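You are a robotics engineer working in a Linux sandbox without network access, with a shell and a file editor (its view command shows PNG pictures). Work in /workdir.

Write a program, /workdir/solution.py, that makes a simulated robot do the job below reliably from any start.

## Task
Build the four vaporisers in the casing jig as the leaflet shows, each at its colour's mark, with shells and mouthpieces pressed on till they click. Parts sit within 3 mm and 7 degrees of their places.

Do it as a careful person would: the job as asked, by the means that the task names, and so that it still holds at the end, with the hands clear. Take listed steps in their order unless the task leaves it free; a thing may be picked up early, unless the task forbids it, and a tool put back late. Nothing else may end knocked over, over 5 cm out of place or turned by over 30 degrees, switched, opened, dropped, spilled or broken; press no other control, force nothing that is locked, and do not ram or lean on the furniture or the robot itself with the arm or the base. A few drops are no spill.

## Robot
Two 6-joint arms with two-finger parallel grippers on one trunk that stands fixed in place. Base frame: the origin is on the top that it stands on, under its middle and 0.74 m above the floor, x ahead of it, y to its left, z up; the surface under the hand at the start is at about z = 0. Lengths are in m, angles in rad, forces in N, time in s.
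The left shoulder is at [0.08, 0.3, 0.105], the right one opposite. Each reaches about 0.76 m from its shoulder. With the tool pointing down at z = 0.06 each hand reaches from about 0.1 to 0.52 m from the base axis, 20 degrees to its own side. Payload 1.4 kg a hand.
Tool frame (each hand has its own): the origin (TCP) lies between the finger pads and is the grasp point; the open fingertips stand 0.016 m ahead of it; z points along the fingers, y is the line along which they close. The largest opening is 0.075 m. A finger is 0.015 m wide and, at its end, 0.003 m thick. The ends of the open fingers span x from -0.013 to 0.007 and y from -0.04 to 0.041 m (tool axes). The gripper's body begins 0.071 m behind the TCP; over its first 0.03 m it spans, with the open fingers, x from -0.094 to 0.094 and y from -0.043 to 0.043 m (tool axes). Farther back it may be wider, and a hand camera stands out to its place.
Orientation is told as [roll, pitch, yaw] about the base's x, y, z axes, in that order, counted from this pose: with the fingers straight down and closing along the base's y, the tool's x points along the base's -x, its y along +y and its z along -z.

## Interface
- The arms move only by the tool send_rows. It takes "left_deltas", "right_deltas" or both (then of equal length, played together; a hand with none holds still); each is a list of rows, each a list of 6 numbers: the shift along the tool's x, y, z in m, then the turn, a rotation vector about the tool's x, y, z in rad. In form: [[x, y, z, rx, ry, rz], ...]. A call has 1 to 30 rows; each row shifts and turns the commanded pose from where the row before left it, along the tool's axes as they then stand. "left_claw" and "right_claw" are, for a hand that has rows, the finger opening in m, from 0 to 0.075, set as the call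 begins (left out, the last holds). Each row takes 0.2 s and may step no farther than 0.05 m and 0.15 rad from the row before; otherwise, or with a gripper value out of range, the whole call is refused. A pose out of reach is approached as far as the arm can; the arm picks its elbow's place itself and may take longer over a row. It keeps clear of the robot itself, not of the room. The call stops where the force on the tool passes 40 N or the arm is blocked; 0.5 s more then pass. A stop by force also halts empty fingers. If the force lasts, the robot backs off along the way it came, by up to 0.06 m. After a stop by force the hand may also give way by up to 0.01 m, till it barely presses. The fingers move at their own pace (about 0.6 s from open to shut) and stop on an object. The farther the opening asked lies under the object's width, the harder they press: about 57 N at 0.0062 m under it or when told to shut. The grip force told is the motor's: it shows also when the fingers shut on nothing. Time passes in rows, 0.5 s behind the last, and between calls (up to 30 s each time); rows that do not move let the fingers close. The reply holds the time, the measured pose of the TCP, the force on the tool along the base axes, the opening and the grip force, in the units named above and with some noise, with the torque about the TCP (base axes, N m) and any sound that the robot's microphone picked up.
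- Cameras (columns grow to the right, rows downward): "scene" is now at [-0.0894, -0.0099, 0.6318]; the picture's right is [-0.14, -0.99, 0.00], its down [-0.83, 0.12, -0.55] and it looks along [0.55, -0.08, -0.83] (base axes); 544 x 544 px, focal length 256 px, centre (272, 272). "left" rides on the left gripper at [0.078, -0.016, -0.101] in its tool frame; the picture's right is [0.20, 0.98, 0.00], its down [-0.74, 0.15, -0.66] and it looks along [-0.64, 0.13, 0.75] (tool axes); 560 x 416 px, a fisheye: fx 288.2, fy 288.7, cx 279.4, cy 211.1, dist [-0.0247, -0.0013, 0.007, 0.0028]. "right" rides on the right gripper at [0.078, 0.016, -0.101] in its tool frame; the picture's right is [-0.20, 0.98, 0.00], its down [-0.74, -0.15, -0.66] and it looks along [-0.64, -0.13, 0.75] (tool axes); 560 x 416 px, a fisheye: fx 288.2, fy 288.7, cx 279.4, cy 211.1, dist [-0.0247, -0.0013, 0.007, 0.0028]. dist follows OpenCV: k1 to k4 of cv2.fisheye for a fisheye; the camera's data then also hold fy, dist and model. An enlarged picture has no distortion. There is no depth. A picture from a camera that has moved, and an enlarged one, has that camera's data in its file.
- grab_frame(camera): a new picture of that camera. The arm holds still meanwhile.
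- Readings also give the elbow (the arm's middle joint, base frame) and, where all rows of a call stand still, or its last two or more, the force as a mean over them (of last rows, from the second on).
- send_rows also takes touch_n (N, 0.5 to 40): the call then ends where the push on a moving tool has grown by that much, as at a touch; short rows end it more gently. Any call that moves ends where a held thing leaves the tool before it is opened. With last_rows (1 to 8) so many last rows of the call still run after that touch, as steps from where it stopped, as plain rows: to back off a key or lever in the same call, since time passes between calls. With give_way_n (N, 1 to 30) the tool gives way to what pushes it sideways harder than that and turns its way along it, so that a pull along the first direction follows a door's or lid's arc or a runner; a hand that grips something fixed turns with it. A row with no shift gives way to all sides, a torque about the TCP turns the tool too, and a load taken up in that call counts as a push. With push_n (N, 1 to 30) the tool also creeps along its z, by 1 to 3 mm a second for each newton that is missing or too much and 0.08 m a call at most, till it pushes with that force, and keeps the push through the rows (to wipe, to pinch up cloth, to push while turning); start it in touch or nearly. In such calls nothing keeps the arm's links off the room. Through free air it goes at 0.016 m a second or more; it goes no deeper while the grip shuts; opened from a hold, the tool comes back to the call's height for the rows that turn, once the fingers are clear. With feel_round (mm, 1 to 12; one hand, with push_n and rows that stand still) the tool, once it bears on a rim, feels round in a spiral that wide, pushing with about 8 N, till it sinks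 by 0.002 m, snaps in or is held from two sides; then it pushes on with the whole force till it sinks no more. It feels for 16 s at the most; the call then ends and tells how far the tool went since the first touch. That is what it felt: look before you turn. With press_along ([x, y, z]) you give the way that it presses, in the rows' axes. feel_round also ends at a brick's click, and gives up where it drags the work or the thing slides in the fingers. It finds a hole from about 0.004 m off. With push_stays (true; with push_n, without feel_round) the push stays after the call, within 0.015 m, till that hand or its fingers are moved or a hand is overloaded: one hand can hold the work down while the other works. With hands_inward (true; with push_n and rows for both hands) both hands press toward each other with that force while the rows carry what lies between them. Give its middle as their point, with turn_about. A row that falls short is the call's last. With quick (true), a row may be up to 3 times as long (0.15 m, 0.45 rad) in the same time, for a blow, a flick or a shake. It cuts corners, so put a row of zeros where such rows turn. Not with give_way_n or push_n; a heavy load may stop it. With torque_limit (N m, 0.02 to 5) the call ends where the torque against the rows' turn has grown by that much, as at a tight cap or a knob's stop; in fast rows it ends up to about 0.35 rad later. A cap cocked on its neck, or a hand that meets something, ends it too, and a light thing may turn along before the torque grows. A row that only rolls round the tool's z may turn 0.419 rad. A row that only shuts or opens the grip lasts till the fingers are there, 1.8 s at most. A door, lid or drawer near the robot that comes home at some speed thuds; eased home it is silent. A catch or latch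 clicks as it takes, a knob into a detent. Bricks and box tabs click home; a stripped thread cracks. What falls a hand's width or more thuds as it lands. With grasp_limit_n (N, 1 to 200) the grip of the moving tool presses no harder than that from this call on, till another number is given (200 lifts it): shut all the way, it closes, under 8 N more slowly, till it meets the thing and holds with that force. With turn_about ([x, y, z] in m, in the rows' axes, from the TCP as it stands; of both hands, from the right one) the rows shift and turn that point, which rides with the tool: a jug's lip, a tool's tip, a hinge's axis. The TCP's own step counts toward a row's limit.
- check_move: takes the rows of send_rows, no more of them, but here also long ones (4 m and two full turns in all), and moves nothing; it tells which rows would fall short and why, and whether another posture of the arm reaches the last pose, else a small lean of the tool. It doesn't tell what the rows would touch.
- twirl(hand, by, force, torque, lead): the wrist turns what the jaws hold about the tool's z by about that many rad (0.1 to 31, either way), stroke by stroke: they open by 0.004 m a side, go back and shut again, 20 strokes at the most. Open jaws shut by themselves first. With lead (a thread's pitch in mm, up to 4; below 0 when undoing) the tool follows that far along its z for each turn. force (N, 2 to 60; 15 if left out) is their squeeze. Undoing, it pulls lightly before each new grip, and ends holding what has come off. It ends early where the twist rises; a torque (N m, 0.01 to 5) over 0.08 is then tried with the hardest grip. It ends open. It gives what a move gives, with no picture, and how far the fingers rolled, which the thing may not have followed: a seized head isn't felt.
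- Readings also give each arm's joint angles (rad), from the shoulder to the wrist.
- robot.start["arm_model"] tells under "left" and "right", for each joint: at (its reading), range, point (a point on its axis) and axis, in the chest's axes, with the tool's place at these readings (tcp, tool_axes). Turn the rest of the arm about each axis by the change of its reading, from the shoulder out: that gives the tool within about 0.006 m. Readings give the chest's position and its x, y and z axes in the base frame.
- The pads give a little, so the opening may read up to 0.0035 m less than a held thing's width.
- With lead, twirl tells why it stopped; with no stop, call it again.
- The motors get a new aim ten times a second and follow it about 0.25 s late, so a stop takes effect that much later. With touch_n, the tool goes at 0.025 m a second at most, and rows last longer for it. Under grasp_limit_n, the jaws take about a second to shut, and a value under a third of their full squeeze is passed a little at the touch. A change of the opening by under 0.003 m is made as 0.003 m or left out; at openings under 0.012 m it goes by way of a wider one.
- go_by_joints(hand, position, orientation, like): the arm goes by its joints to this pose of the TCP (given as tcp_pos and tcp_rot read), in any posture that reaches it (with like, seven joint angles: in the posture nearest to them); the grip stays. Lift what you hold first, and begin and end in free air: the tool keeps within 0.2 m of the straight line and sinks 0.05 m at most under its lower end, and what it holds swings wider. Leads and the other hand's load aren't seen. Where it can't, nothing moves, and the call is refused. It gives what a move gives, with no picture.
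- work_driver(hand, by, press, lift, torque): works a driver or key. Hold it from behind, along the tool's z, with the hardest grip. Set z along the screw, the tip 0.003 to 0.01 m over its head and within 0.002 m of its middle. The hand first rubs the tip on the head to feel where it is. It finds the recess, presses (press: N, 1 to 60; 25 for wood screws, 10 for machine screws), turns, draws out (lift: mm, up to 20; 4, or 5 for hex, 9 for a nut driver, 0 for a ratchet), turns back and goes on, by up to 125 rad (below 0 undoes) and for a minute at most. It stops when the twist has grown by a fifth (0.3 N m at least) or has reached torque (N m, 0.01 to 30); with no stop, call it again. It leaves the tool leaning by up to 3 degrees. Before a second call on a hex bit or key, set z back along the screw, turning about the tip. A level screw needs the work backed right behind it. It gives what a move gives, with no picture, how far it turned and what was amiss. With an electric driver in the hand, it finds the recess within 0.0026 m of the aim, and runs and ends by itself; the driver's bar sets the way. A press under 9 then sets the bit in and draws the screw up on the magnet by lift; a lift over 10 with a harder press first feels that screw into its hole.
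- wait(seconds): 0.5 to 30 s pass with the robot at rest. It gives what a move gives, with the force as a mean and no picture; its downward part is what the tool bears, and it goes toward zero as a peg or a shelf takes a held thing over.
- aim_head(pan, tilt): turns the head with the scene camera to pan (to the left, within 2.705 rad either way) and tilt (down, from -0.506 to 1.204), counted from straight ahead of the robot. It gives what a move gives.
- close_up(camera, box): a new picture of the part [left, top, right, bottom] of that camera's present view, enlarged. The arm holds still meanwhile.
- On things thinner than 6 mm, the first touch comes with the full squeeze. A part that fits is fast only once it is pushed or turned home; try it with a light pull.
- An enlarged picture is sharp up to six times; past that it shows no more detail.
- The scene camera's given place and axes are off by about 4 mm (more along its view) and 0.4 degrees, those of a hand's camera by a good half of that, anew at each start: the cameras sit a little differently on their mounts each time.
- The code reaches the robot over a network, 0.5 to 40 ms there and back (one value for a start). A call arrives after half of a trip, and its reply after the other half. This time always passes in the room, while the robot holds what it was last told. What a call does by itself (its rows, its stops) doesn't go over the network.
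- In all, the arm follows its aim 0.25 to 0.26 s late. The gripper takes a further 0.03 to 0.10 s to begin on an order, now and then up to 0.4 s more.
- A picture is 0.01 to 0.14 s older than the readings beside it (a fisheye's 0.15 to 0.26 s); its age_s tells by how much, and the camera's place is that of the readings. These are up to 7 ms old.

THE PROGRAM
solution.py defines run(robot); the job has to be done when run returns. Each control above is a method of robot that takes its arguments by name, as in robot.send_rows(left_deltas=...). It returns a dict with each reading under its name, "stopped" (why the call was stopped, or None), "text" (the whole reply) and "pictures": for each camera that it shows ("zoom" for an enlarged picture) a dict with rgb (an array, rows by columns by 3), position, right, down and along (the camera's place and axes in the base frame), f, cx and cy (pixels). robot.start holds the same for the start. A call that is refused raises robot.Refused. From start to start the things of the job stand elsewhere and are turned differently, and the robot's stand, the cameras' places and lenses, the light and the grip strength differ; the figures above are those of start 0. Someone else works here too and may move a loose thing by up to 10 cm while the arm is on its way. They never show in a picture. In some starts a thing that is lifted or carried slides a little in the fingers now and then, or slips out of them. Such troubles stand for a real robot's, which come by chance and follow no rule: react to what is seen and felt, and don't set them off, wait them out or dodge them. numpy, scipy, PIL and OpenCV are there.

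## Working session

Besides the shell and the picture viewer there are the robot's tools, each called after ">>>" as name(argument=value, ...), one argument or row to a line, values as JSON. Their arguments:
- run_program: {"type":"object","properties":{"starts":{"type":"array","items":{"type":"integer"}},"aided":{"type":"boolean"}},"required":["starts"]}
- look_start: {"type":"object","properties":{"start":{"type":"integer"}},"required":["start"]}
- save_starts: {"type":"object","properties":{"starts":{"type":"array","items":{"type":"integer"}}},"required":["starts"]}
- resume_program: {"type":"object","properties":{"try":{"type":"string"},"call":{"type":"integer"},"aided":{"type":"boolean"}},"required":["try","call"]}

Start 0 reads:
clock: 0.0
left_tcp_pos: [0.3977, 0.2975, 0.1315]
left_tcp_rot: [-0.003, 0.0, 0.002]
left_ft_force: [-0.5, 0.1, -0.1]
left_ft_torque: [0.03, -0.01, 0.0]
left_gripper_width: 0.0749
left_grasp_force: 0.1
left_joint angles: [0.005, 0.435, 0.0, 1.267, 1.44, 1.567, 0.007]
left_elbow: [0.1909, 0.2988, 0.345]
right_tcp_pos: [0.3983, -0.298, 0.1307]
right_tcp_rot: [0.001, -0.002, 0.0]
right_ft_force: [-0.9, 0.0, 0.3]
right_ft_torque: [-0.01, -0.01, 0.03]
right_gripper_width: 0.0749
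right_grasp_force: 0.0
right_joint angles: [0.003, 0.435, 0.0, 1.271, 1.435, 1.569, 0.005]
right_elbow: [0.1909, -0.2989, 0.3438]
chest position: [0.0, 0.0001, 0.105]
chest axes: [[1.0, 0.0, 0.0], [0.0, 1.0, 0.0], [0.0, 0.0, 1.0]]
head pan, tilt: [-0.14, 0.984]
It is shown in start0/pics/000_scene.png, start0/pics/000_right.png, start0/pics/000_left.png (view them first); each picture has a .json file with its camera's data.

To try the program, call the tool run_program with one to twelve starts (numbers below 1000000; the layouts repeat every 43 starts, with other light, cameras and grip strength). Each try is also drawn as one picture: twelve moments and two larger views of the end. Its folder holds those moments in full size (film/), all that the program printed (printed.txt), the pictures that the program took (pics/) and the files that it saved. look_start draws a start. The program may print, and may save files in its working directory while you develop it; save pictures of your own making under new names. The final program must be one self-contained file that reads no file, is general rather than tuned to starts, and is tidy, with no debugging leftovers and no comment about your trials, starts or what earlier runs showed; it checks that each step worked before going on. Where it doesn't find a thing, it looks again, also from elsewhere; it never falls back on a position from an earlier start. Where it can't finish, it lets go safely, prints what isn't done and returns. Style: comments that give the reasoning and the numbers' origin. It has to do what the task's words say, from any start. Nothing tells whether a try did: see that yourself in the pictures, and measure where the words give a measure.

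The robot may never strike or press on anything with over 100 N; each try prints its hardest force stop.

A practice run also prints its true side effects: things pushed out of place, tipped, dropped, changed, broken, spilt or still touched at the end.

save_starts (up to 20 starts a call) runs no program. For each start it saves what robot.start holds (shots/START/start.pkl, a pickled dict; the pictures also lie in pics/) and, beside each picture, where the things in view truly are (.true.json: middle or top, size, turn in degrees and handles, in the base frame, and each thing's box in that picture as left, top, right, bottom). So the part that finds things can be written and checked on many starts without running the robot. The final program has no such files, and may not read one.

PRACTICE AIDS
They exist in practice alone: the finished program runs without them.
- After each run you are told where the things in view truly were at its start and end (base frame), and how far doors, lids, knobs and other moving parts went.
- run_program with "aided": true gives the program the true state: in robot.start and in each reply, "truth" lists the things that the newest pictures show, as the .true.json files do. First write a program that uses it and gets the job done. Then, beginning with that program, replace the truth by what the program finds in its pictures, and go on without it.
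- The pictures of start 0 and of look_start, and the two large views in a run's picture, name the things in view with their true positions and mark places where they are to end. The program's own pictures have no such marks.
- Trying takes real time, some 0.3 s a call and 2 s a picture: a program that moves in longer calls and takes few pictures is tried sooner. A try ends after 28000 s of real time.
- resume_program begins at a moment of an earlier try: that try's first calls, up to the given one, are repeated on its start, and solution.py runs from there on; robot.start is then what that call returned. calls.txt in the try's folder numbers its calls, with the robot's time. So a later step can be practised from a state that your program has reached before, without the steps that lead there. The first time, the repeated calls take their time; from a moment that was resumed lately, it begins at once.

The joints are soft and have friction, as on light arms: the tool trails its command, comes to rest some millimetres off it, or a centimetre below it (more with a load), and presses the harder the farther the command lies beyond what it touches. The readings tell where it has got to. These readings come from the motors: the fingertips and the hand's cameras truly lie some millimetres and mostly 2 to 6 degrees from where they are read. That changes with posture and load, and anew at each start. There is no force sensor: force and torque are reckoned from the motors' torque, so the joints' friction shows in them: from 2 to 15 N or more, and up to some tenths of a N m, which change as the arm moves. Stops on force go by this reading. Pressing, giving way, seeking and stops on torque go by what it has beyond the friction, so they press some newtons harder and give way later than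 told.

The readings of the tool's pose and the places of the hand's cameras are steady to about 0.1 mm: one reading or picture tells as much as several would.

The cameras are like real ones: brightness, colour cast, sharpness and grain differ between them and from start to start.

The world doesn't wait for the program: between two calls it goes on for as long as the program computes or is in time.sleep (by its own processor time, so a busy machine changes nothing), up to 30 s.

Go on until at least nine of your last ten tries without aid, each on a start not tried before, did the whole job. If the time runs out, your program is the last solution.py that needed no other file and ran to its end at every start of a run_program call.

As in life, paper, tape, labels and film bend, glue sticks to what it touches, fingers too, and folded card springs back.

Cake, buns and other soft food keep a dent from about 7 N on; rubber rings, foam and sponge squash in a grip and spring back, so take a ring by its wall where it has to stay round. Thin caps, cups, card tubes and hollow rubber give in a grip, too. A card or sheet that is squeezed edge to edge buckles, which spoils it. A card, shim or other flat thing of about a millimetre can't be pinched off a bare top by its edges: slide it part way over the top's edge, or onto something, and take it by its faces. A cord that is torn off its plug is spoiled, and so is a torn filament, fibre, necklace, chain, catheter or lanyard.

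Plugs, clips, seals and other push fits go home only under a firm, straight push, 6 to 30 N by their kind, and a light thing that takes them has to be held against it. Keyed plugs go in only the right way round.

```bash
cd /workdir; ls -laR . | head -50; cat start0/pics/*.json; nproc; free -g; python3 -c "import cv2, scipy, numpy; print(cv2.__version__, scipy.__version__, numpy.__version__)"; pip list 2>/dev/null
```

```text
.:
total 16
drwxr-xr-x  4 agent agent 4096 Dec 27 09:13 .
drwxr-xr-x 22 root  root  4096 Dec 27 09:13 ..
drwxr-xr-x  2 agent agent 4096 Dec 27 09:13 pics
drwxr-xr-x  3 agent agent 4096 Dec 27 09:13 start0

./pics:
total 8
drwxr-xr-x 2 agent agent 4096 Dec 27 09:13 .
drwxr-xr-x 4 agent agent 4096 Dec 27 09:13 ..

./start0:
total 12
drwxr-xr-x 3 agent agent 4096 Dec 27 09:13 .
drwxr-xr-x 4 agent agent 4096 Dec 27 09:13 ..
drwxr-xr-x 2 agent agent 4096 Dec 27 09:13 pics

./start0/pics:
total 1080
drwxr-xr-x 2 agent agent   4096 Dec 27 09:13 .
drwxr-xr-x 3 agent agent   4096 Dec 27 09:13 ..
-rw-r--r-- 1 agent agent    273 Jan  1  1970 000_left.json
-rw-r--r-- 1 agent agent 357087 Jan  1  1970 000_left.png
-rw-r--r-- 1 agent agent    275 Jan  1  1970 000_right.json
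-rw-r--r-- 1 agent agent 322251 Jan  1  1970 000_right.png
-rw-r--r-- 1 agent agent    201 Jan  1  1970 000_scene.json
-rw-r--r-- 1 agent agent 399414 Jan  1  1970 000_scene.png
{"position": [0.3197, 0.282, 0.2324], "right": [-0.2036, 0.979, -0.0029], "down": [0.7385, 0.1555, 0.6561], "along": [0.6428, 0.1315, -0.7547], "f": 288.2, "cx": 279.4, "cy": 211.1, "fy": 288.7, "dist": [-0.0247, -0.0013, 0.007, 0.0028], "model": "fisheye", "age_s": 0.234}{"position": [0.3188, -0.2824, 0.2307], "right": [0.2044, 0.9789, 0.0029], "down": [0.7367, -0.1557, 0.658], "along": [0.6446, -0.1324, -0.7529], "f": 288.2, "cx": 279.4, "cy": 211.1, "fy": 288.7, "dist": [-0.0247, -0.0013, 0.007, 0.0028], "model": "fisheye", "age_s": 0.233}{"position": [-0.0894, -0.0099, 0.6318], "right": [-0.1388, -0.9903, 0.0], "down": [-0.8253, 0.1156, -0.5528], "along": [0.5474, -0.0767, -0.8333], "f": 256.3, "cx": 272.0, "cy": 272.0, "age_s": 0.119}2
               total        used        free      shared  buff/cache   available
Mem:               3           0           3           0           0           3
Swap:              0           0           0
4.12.0 1.16.1 2.3.5
```

View /workdir/start0/pics/000_scene.png

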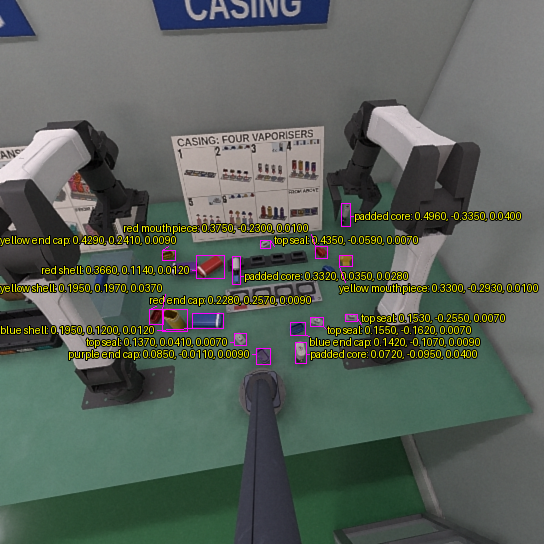

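View /workdir/start0/pics/000_right.png

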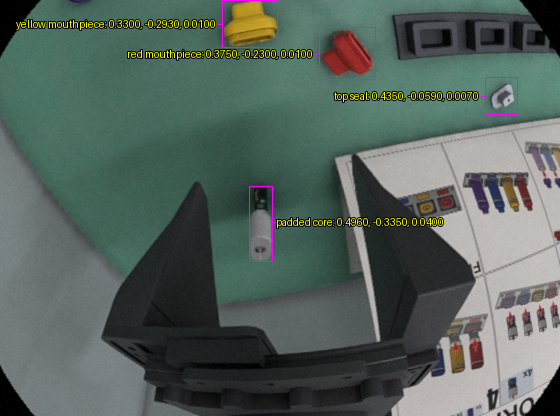

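View /workdir/start0/pics/000_left.png

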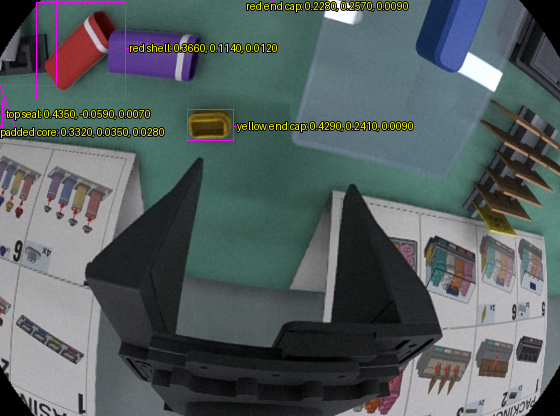

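```bash
cd /workdir; cat > solution.py <<'EOF'
import numpy as np
def run(robot):
    print({k:v for k,v in robot.start.items() if k!='pictures'})
    print([m for m in dir(robot)])
    r=robot.close_up(camera='scene', box=[165,115,335,250])
    print(r['text'])
    print({k:(v if k!='rgb' else v.shape) for k,v in r['pictures']['zoom'].items()})
    for b in ([170,125,260,215],[245,120,335,210],[175,175,265,255],[245,165,335,250],[220,235,330,325],[140,230,380,380]):
        r=robot.close_up(camera='scene', box=b)
EOF
```

```text
(no output)
```

>>> run_program(
  starts=[0],
  aided=true,
)

```text
start 0: the program ran to its end; ended at 0 s after 7 calls; force stops 0; side effects: none; picture: runs/001_start0/film.png
truly, at the start (base frame, m): red end cap middle [0.228, 0.257, 0.009], turned -19.0 degrees; padded core middle [0.332, 0.035, 0.028], turned -4.0 degrees; top seal middle [0.137, 0.041, 0.007], turned 33.0 degrees; yellow end cap middle [0.429, 0.241, 0.009], turned -80.0 degrees; padded core middle [0.496, -0.335, 0.04], turned 162.0 degrees; top seal middle [0.155, -0.162, 0.007], turned -119.0 degrees; blue end cap middle [0.142, -0.107, 0.009], turned -76.0 degrees; top seal middle [0.435, -0.059, 0.007], turned 117.0 degrees; purple end cap middle [0.085, -0.011, 0.009], turned 29.0 degrees; padded core middle [0.072, -0.095, 0.04], turned -180.0 degrees; top seal middle [0.153, -0.255, 0.007], turned 76.0 degrees; red shell middle [0.366, 0.114, 0.012], turned -145.0 degrees; red mouthpiece middle [0.375, -0.23, 0.01], turned 26.0 degrees; yellow shell middle [0.195, 0.197, 0.037], turned -115.0 degrees; yellow mouthpiece middle [0.33, -0.293, 0.01], turned -97.0 degrees; blue shell middle [0.195, 0.12, 0.012], turned -9.0 degrees
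truly, at the end (base frame, m): red end cap middle [0.228, 0.257, 0.009], turned -19.0 degrees; padded core middle [0.332, 0.035, 0.028], turned -4.0 degrees; top seal middle [0.137, 0.041, 0.007], turned 33.0 degrees; yellow end cap middle [0.429, 0.241, 0.009], turned -80.0 degrees; padded core middle [0.496, -0.335, 0.04], turned 162.0 degrees; top seal middle [0.155, -0.162, 0.007], turned -119.0 degrees; blue end cap middle [0.142, -0.107, 0.009], turned -76.0 degrees; top seal middle [0.435, -0.059, 0.007], turned 117.0 degrees; purple end cap middle [0.085, -0.011, 0.009], turned 29.0 degrees; padded core middle [0.072, -0.095, 0.04], turned -180.0 degrees; top seal middle [0.153, -0.255, 0.007], turned 76.0 degrees; red shell middle [0.366, 0.114, 0.012], turned -145.0 degrees; red mouthpiece middle [0.375, -0.23, 0.01], turned 26.0 degrees; yellow shell middle [0.195, 0.197, 0.037], turned -115.0 degrees; yellow mouthpiece middle [0.33, -0.293, 0.01], turned -97.0 degrees; blue shell middle [0.195, 0.12, 0.012], turned -9.0 degrees
 0.01], 'size': [0.038, 0.024, 0.031], 'yaw': -97.0, 'tilt': 111, 'foot_top_z': [-0.007, 0.026]}, {'name': 'blue shell', 'centre': [0.195, 0.12, 0.012], 'size': [0.038, 0.024, 0.073], 'yaw': -9.0, 'tilt': 90, 'foot_top_z': [0.0, 0.024]}], 'arm_model': {'left': {'at': [0.00489, 0.43459, 0.0, 1.26763, 1.44007, 1.56818, 0.00611], 'range': [[-2.58309, 3.01942], [-1.53589, 2.05949], [0.0, 0.0], [0.03491, 3.05433], [-1.53589, 1.53589], [0.03491, 3.10669], [-2.05949, 2.05949]], 'point': [[0.06, 0.3, -0.0409], [0.08, 0.2999, 0.0], [0.08, 0.2999, 0.0], [0.1911, 0.2993, 0.2395], [0.4419, 0.2981, 0.2669], [0.4813, 0.2979, 0.1929], [0.4418, 0.298, 0.1576]], 'axis': [[0.0, 0.0, -1.0], [0.005, 1.0, 0.0], [0.0, 0.0, 0.0], [0.005, 1.0, 0.0], [0.005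, 1.0, 0.0], [1.0, -0.005, -0.0007], [0.0007, 0.0027, 1.0]], 'slides': [False, False, False, False, False, False, False], 'tcp': [0.3977, 0.2976, 0.0266], 'tool_axes': [[-1.0, -0.0012, 0.0007], [-0.0012, 1.0, -0.0027], [-0.0007, -0.0027, -1.0]]}, 'right': {'at': [0.00384, 0.43494, 0.0, 1.2706, 1.43466, 1.56818, 0.00454], 'range': [[-2.58309, 3.01942], [-1.53589, 2.05949], [0.0, 0.0], [0.03491, 3.05433], [-1.53589, 1.53589], [0.03491, 3.10669], [-2.05949, 2.05949]], 'point': [[0.06, -0.3, -0.0409], [0.08, -0.2999, 0.0], [0.08, -0.2999, 0.0], [0.1912, -0.2995, 0.2395], [0.4421, -0.2985, 0.266], [0.4817, -0.2984, 0.1921], [0.4422, -0.2985, 0.1567]], 'axis': [[0.0, 0.0, 1.0], [-0.0038, 1.0, 0.0], [0.0, 0.0, 0.0], [-0.0038, 1.0, 0.0], [-0.0038, 1.0, 0.0], [-1.0, -0.0038, -0.0015], [0.0015, 0.0026, -1.0]], 'slides': [False, False, False, False, False, False, False], 'tcp': [0.3984, -0.2981, 0.0257], 'tool_axes': [[-1.0, 0.0008, -0.0015], [0.0008, 1.0, 0.0026], [0.0015, 0.0026, -1.0]]}}}
['Refused', '__class__', '__delattr__', '__dict__', '__dir__', '__doc__', '__eq__', '__firstlineno__', '__format__', '__ge__', '__getattr__', '__getattribute__', '__getstate__', '__gt__', '__hash__', '__init__', '__init_subclass__', '__le__', '__lt__', '__module__', '__ne__', '__new__', '__reduce__', '__reduce_ex__', '__repr__', '__setattr__', '__sizeof__', '__static_attributes__', '__str__', '__subclasshook__', '__weakref__', '_answer', '_n', 'start']
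3.20 times; it has an f, cx and cy of its own
{'position': array([-0.0894, -0.0099,  0.6318]), 'right': array([-0.1388, -0.9903,  0.    ]), 'down': array([-0.8253,  0.1156, -0.5528]), 'along': array([ 0.5474, -0.0767, -0.8333]), 'f': 820.3, 'cx': 342.4, 'cy': 558.4, 'age_s': 0.135, 'rgb': (544, 544, 3)}
```

>>> save_starts(
  starts=[0,1,2,3,4,5,6,7,8,9,10,11,12,13,14,15,16,17,18,19],
)

```text
shots/0: start.pkl, pics/000_scene.true.json, pics/000_right.true.json, pics/000_left.true.json
shots/1: start.pkl, pics/000_scene.true.json, pics/000_right.true.json, pics/000_left.true.json
shots/2: start.pkl, pics/000_scene.true.json, pics/000_right.true.json, pics/000_left.true.json
shots/3: start.pkl, pics/000_scene.true.json, pics/000_right.true.json, pics/000_left.true.json
shots/4: start.pkl, pics/000_scene.true.json, pics/000_right.true.json, pics/000_left.true.json
shots/5: start.pkl, pics/000_scene.true.json, pics/000_right.true.json, pics/000_left.true.json
shots/6: start.pkl, pics/000_scene.true.json, pics/000_right.true.json, pics/000_left.true.json
shots/7: start.pkl, pics/000_scene.true.json, pics/000_right.true.json, pics/000_left.true.json
shots/8: start.pkl, pics/000_scene.true.json, pics/000_right.true.json, pics/000_left.true.json
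shots/9: start.pkl, pics/000_scene.true.json, pics/000_right.true.json, pics/000_left.true.json
shots/10: start.pkl, pics/000_scene.true.json, pics/000_right.true.json, pics/000_left.true.json
shots/11: start.pkl, pics/000_scene.true.json, pics/000_right.true.json, pics/000_left.true.json
shots/12: start.pkl, pics/000_scene.true.json, pics/000_right.true.json, pics/000_left.true.json
shots/13: start.pkl, pics/000_scene.true.json, pics/000_right.true.json, pics/000_left.true.json
shots/14: start.pkl, pics/000_scene.true.json, pics/000_right.true.json, pics/000_left.true.json
shots/15: start.pkl, pics/000_scene.true.json, pics/000_right.true.json, pics/000_left.true.json
shots/16: start.pkl, pics/000_scene.true.json, pics/000_right.true.json, pics/000_left.true.json
shots/17: start.pkl, pics/000_scene.true.json, pics/000_right.true.json, pics/000_left.true.json
shots/18: start.pkl, pics/000_scene.true.json, pics/000_right.true.json, pics/000_left.true.json
shots/19: start.pkl, pics/000_scene.true.json, pics/000_right.true.json, pics/000_left.true.json
```

```bash
cd /workdir; ls -R runs/001_start0; cat runs/001_start0/printed.txt | head -c 5000; cat shots/0/pics/000_scene.true.json
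```

```text
runs/001_start0:
calls.txt
film
film.png
pics
printed.txt
solution.py

runs/001_start0/film:
00_0s.png
01_0s.png
02_0s.png
03_0s.png
04_0s.png
05_0s.png
06_0s.png
07_0s.png
08_0s.png
09_0s.png
10_0s.png
11_0s.png

runs/001_start0/pics:
000_left.json
000_left.png
000_right.json
000_right.png
000_scene.json
000_scene.png
001_zoom.json
001_zoom.png
002_zoom.json
002_zoom.png
003_zoom.json
003_zoom.png
004_zoom.json
004_zoom.png
005_zoom.json
005_zoom.png
006_zoom.json
006_zoom.png
007_zoom.json
007_zoom.png
{'stopped': None, 'text': 'clock: 0.0\nleft_tcp_pos: [0.3977, 0.2975, 0.1315]\nleft_tcp_rot: [-0.003, 0.0, 0.002]\nleft_ft_force: [-0.5, 0.1, -0.1]\nleft_ft_torque: [0.03, -0.01, 0.0]\nleft_gripper_width: 0.0749\nleft_grasp_force: 0.1\nleft_joint angles: [0.005, 0.435, 0.0, 1.267, 1.44, 1.567, 0.007]\nleft_elbow: [0.1909, 0.2988, 0.345]\nright_tcp_pos: [0.3983, -0.298, 0.1307]\nright_tcp_rot: [0.001, -0.002, 0.0]\nright_ft_force: [-0.9, 0.0, 0.3]\nright_ft_torque: [-0.01, -0.01, 0.03]\nright_gripper_width: 0.0749\nright_grasp_force: 0.0\nright_joint angles: [0.003, 0.435, 0.0, 1.271, 1.435, 1.569, 0.005]\nright_elbow: [0.1909, -0.2989, 0.3438]\nchest position: [0.0, 0.0001, 0.105]\nchest axes: [[1.0, 0.0, 0.0], [0.0, 1.0, 0.0], [0.0, 0.0, 1.0]]\nhead pan, tilt: [-0.14, 0.984]', 'clock': 0.0, 'left_tcp_pos': [0.3977, 0.2975, 0.1315], 'left_tcp_rot': [-0.003, 0.0, 0.002], 'left_ft_force': [-0.5, 0.1, -0.1], 'left_ft_torque': [0.03, -0.01, 0.0], 'left_gripper_width': 0.0749, 'left_grasp_force': 0.1, 'left_joint angles': [0.005, 0.435, 0.0, 1.267, 1.44, 1.567, 0.007], 'left_elbow': [0.1909, 0.2988, 0.345], 'right_tcp_pos': [0.3983, -0.298, 0.1307], 'right_tcp_rot': [0.001, -0.002, 0.0], 'right_ft_force': [-0.9, 0.0, 0.3], 'right_ft_torque': [-0.01, -0.01, 0.03],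 'right_gripper_width': 0.0749, 'right_grasp_force': 0.0, 'right_joint angles': [0.003, 0.435, 0.0, 1.271, 1.435, 1.569, 0.005], 'right_elbow': [0.1909, -0.2989, 0.3438], 'chest position': [0.0, 0.0001, 0.105], 'chest axes': [[1.0, 0.0, 0.0], [0.0, 1.0, 0.0], [0.0, 0.0, 1.0]], 'head pan, tilt': [-0.14, 0.984], 'truth': [{'name': 'red end cap', 'centre': [0.228, 0.257, 0.009], 'size': [0.038, 0.024, 0.017], 'yaw': -19.0, 'tilt': 0, 'foot_top_z': [0.0, 0.017]}, {'name': 'padded core', 'centre': [0.332, 0.035, 0.028], 'size': [0.032, 0.018, 0.08], 'yaw': -4.0, 'tilt': 67, 'foot_top_z': [-0.002, 0.059]}, {'name': 'top seal', 'centre': [0.137, 0.041, 0.007], 'size': [0.032, 0.018, 0.014], 'yaw': 33.0, 'tilt': 0, 'foot_top_z': [0.0, 0.015]}, {'name': 'yellow end cap', 'centre': [0.429, 0.241, 0.009], 'size': [0.038, 0.024, 0.017], 'yaw': -80.0, 'tilt': 0, 'foot_top_z': [0.0, 0.017]}, {'name': 'padded core', 'centre': [0.496, -0.335, 0.04], 'size': [0.032, 0.018, 0.08], 'yaw': 162.0, 'tilt': 0, 'foot_top_z': [0.0, 0.081]}, {'name': 'top seal', 'centre': [0.155, -0.162, 0.007], 'size': [0.032, 0.018, 0.014], 'yaw': -119.0, 'tilt': 0, 'foot_top_z': [0.0, 0.015]}, {'name': 'blue end cap', 'centre': [0.142, -0.107, 0.009], 'size': [0.038, 0.024, 0.017], 'yaw': -76.0, 'tilt': 0, 'foot_top_z': [0.0, 0.017]}, {'name': 'top seal', 'centre': [0.435, -0.059, 0.007], 'size': [0.032, 0.018, 0.014], 'yaw': 117.0, 'tilt': 0, 'foot_top_z': [0.0, 0.015]}, {'name': 'purple end cap', 'centre': [0.085, -0.011, 0.009], 'size': [0.038, 0.024, 0.017], 'yaw': 29.0, 'tilt': 0, 'foot_top_z': [0.0, 0.017]}, {'name': 'padded core', 'centre': [0.072, -0.095, 0.04], 'size': [0.032, 0.018, 0.08], 'yaw': -180.0, 'tilt': 0, 'foot_top_z': [0.0, 0.081]}, {'name': 'top seal', 'centre': [0.153, -0.255, 0.007], 'size':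 [0.032, 0.018, 0.014], 'yaw': 76.0, 'tilt': 0, 'foot_top_z': [0.0, 0.015]}, {'name': 'red shell', 'centre': [0.366, 0.114, 0.012], 'size': [0.038, 0.024, 0.073], 'yaw': -145.0, 'tilt': 90, 'foot_top_z': [0.0, 0.024]}, {'name': 'red mouthpiece', 'centre': [0.375, -0.23, 0.01], 'size': [0.038, 0.024, 0.031], 'yaw': 26.0, 'tilt': 111, 'foot_top_z': [-0.007, 0.026]}, {'name': 'yellow shell', 'centre': [0.195, 0.197, 0.037], 'size': [0.038, 0.024, 0.073], 'yaw': -115.0, 'tilt': 0, 'foot_top_z': [0.0, 0.073]}, {'name': 'yellow mouthpiece', 'centre': [0.33, -0.293, 0.01], 'size': [0.038, 0.024, 0.031], 'yaw': -97.0, 'tilt': 111, 'foot_top_z': [-0.007, 0.026]}, {'name': 'blue shell', 'centre': [0.195, 0.12, 0.012], 'size': [0.038, 0.024, 0.073], 'yaw': -9.0, 'tilt': 90, 'foot_top_z': [0.0, 0.024]}], 'arm_model': {'left': {'at': [0.00489, 0.43459, 0.0, 1.26763, 1.44007, 1.56818, 0.00611], 'range': [[-2.58309, 3.01942], [-1.53589, 2.05949], [0.0, 0.0], [0.03491, 3.05433], [-1.53589, 1.53589], [0.03491, 3.10669], [-2.05949, 2.05949]], 'point': [[0.06, 0.3, -0.0409], [0.08, 0.2999, 0.0], [0.08, 0.2999, 0.0], [0.1911, 0.2993, 0.2395], [0.4419, 0.2981, 0.2669], [0.4813, 0.2979, 0.1929], [0.4418, 0.298, 0.1576]], 'axis': [[0.0, 0.0, -1.0], [0.005, 1.0, 0.0], [0.0, 0.0, 0.0], [0.005, 1.0, 0.0], [0.005, 1.0, 0.0], [1.0, -0.005, -0.0007], [0.0007, 0.0027, 1.0]], 'slides': [False, False, False, False, False, False, False], 'tcp': [0.3977, 0.2976, 0.0266], 'tool_axes': [[-1.0, -0.0012, 0.0007], [-0.0012, 1.0, -0.0027], [-0.0007, -0.0027, -1.0]]}, 'right': {'at': [0.00384, 0.43494, 0.0, 1.2706, 1.43466, 1.56818, 0.00454], 'range': [[-2.58309, 3.01942], [-1.53589, 2.05949], [0.0, 0.0], [0.03491, 3.05433], [-1.53589, 1.53589], [0.03491, 3.10669], [-2.05949, 2.05949]], 'point': [[0.06, -0.3, -0.0409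], [0.08, -0.2999, 0.0], [0.08, -0.2999, 0.0], [0.1912, -0.2995, 0.2395], [0.4421, -0.2985, 0.266], [0.4817, {"time_s": 0.0, "things": [{"name": "red end cap", "centre": [0.228, 0.257, 0.009], "size": [0.038, 0.024, 0.017], "yaw": -19.0, "tilt": 0, "foot_top_z": [0.0, 0.017], "box": [149, 309, 163, 324]}, {"name": "padded core", "centre": [0.332, 0.035, 0.028], "size": [0.032, 0.018, 0.08], "yaw": -4.0, "tilt": 67, "foot_top_z": [-0.002, 0.059], "box": [232, 256, 240, 284]}, {"name": "top seal", "centre": [0.137, 0.041, 0.007], "size": [0.032, 0.018, 0.014], "yaw": 33.0, "tilt": 0, "foot_top_z": [0.0, 0.015], "box": [234, 333, 246, 345]}, {"name": "yellow end cap", "centre": [0.429, 0.241, 0.009], "size": [0.038, 0.024, 0.017], "yaw": -80.0, "tilt": 0, "foot_top_z": [0.0, 0.017], "box": [162, 250, 175, 260]}, {"name": "padded core", "centre": [0.496, -0.335, 0.04], "size": [0.032, 0.018, 0.08], "yaw": 162.0, "tilt": 0, "foot_top_z": [0.0, 0.081], "box": [341, 203, 350, 226]}, {"name": "top seal", "centre": [0.155, -0.162, 0.007], "size": [0.032, 0.018, 0.014], "yaw": -119.0, "tilt": 0, "foot_top_z": [0.0, 0.015], "box": [310, 317, 323, 326]}, {"name": "blue end cap", "centre": [0.142, -0.107, 0.009], "size": [0.038, 0.024, 0.017], "yaw": -76.0, "tilt": 0, "foot_top_z": [0.0, 0.017], "box": [290, 322, 305, 335]}, {"name": "top seal", "centre": [0.435, -0.059, 0.007], "size": [0.032, 0.018, 0.014], "yaw": 117.0, "tilt": 0, "foot_top_z": [0.0, 0.015], "box": [260, 240, 270, 248]}, {"name": "purple end cap", "centre": [0.085, -0.011, 0.009], "size": [0.038, 0.024, 0.017], "yaw": 29.0, "tilt": 0, "foot_top_z": [0.0, 0.017], "box": [256, 348, 270, 364]}, {"name": "padded core", "centre": [0.072, -0.095, 0.04], "size": [0.032, 0.018, 0.08], "yaw": -180.0, "tilt": 0, "foot_top_z":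 [0.0, 0.081], "box": [295, 342, 306, 363]}, {"name": "top seal", "centre": [0.153, -0.255, 0.007], "size": [0.032, 0.018, 0.014], "yaw": 76.0, "tilt": 0, "foot_top_z": [0.0, 0.015], "box": [345, 314, 357, 321]}, {"name": "red shell", "centre": [0.366, 0.114, 0.012], "size": [0.038, 0.024, 0.073], "yaw": -145.0, "tilt": 90, "foot_top_z": [0.0, 0.024], "box": [196, 255, 224, 278]}, {"name": "red mouthpiece", "centre": [0.375, -0.23, 0.01], "size": [0.038, 0.024, 0.031], "yaw": 26.0, "tilt": 111, "foot_top_z": [-0.007, 0.026], "box": [315, 246, 327, 258]}, {"name": "yellow shell", "centre": [0.195, 0.197, 0.037], "size": [0.038, 0.024, 0.073], "yaw": -115.0, "tilt": 0, "foot_top_z": [0.0, 0.073], "box": [162, 309, 187, 331]}, {"name": "yellow mouthpiece", "centre": [0.33, -0.293, 0.01], "size": [0.038, 0.024, 0.031], "yaw": -97.0, "tilt": 111, "foot_top_z": [-0.007, 0.026], "box": [339, 255, 352, 266]}, {"name": "blue shell", "centre": [0.195, 0.12, 0.012], "size": [0.038, 0.024, 0.073], "yaw": -9.0, "tilt": 90, "foot_top_z": [0.0, 0.024], "box": [192, 313, 223, 328]}]}
```

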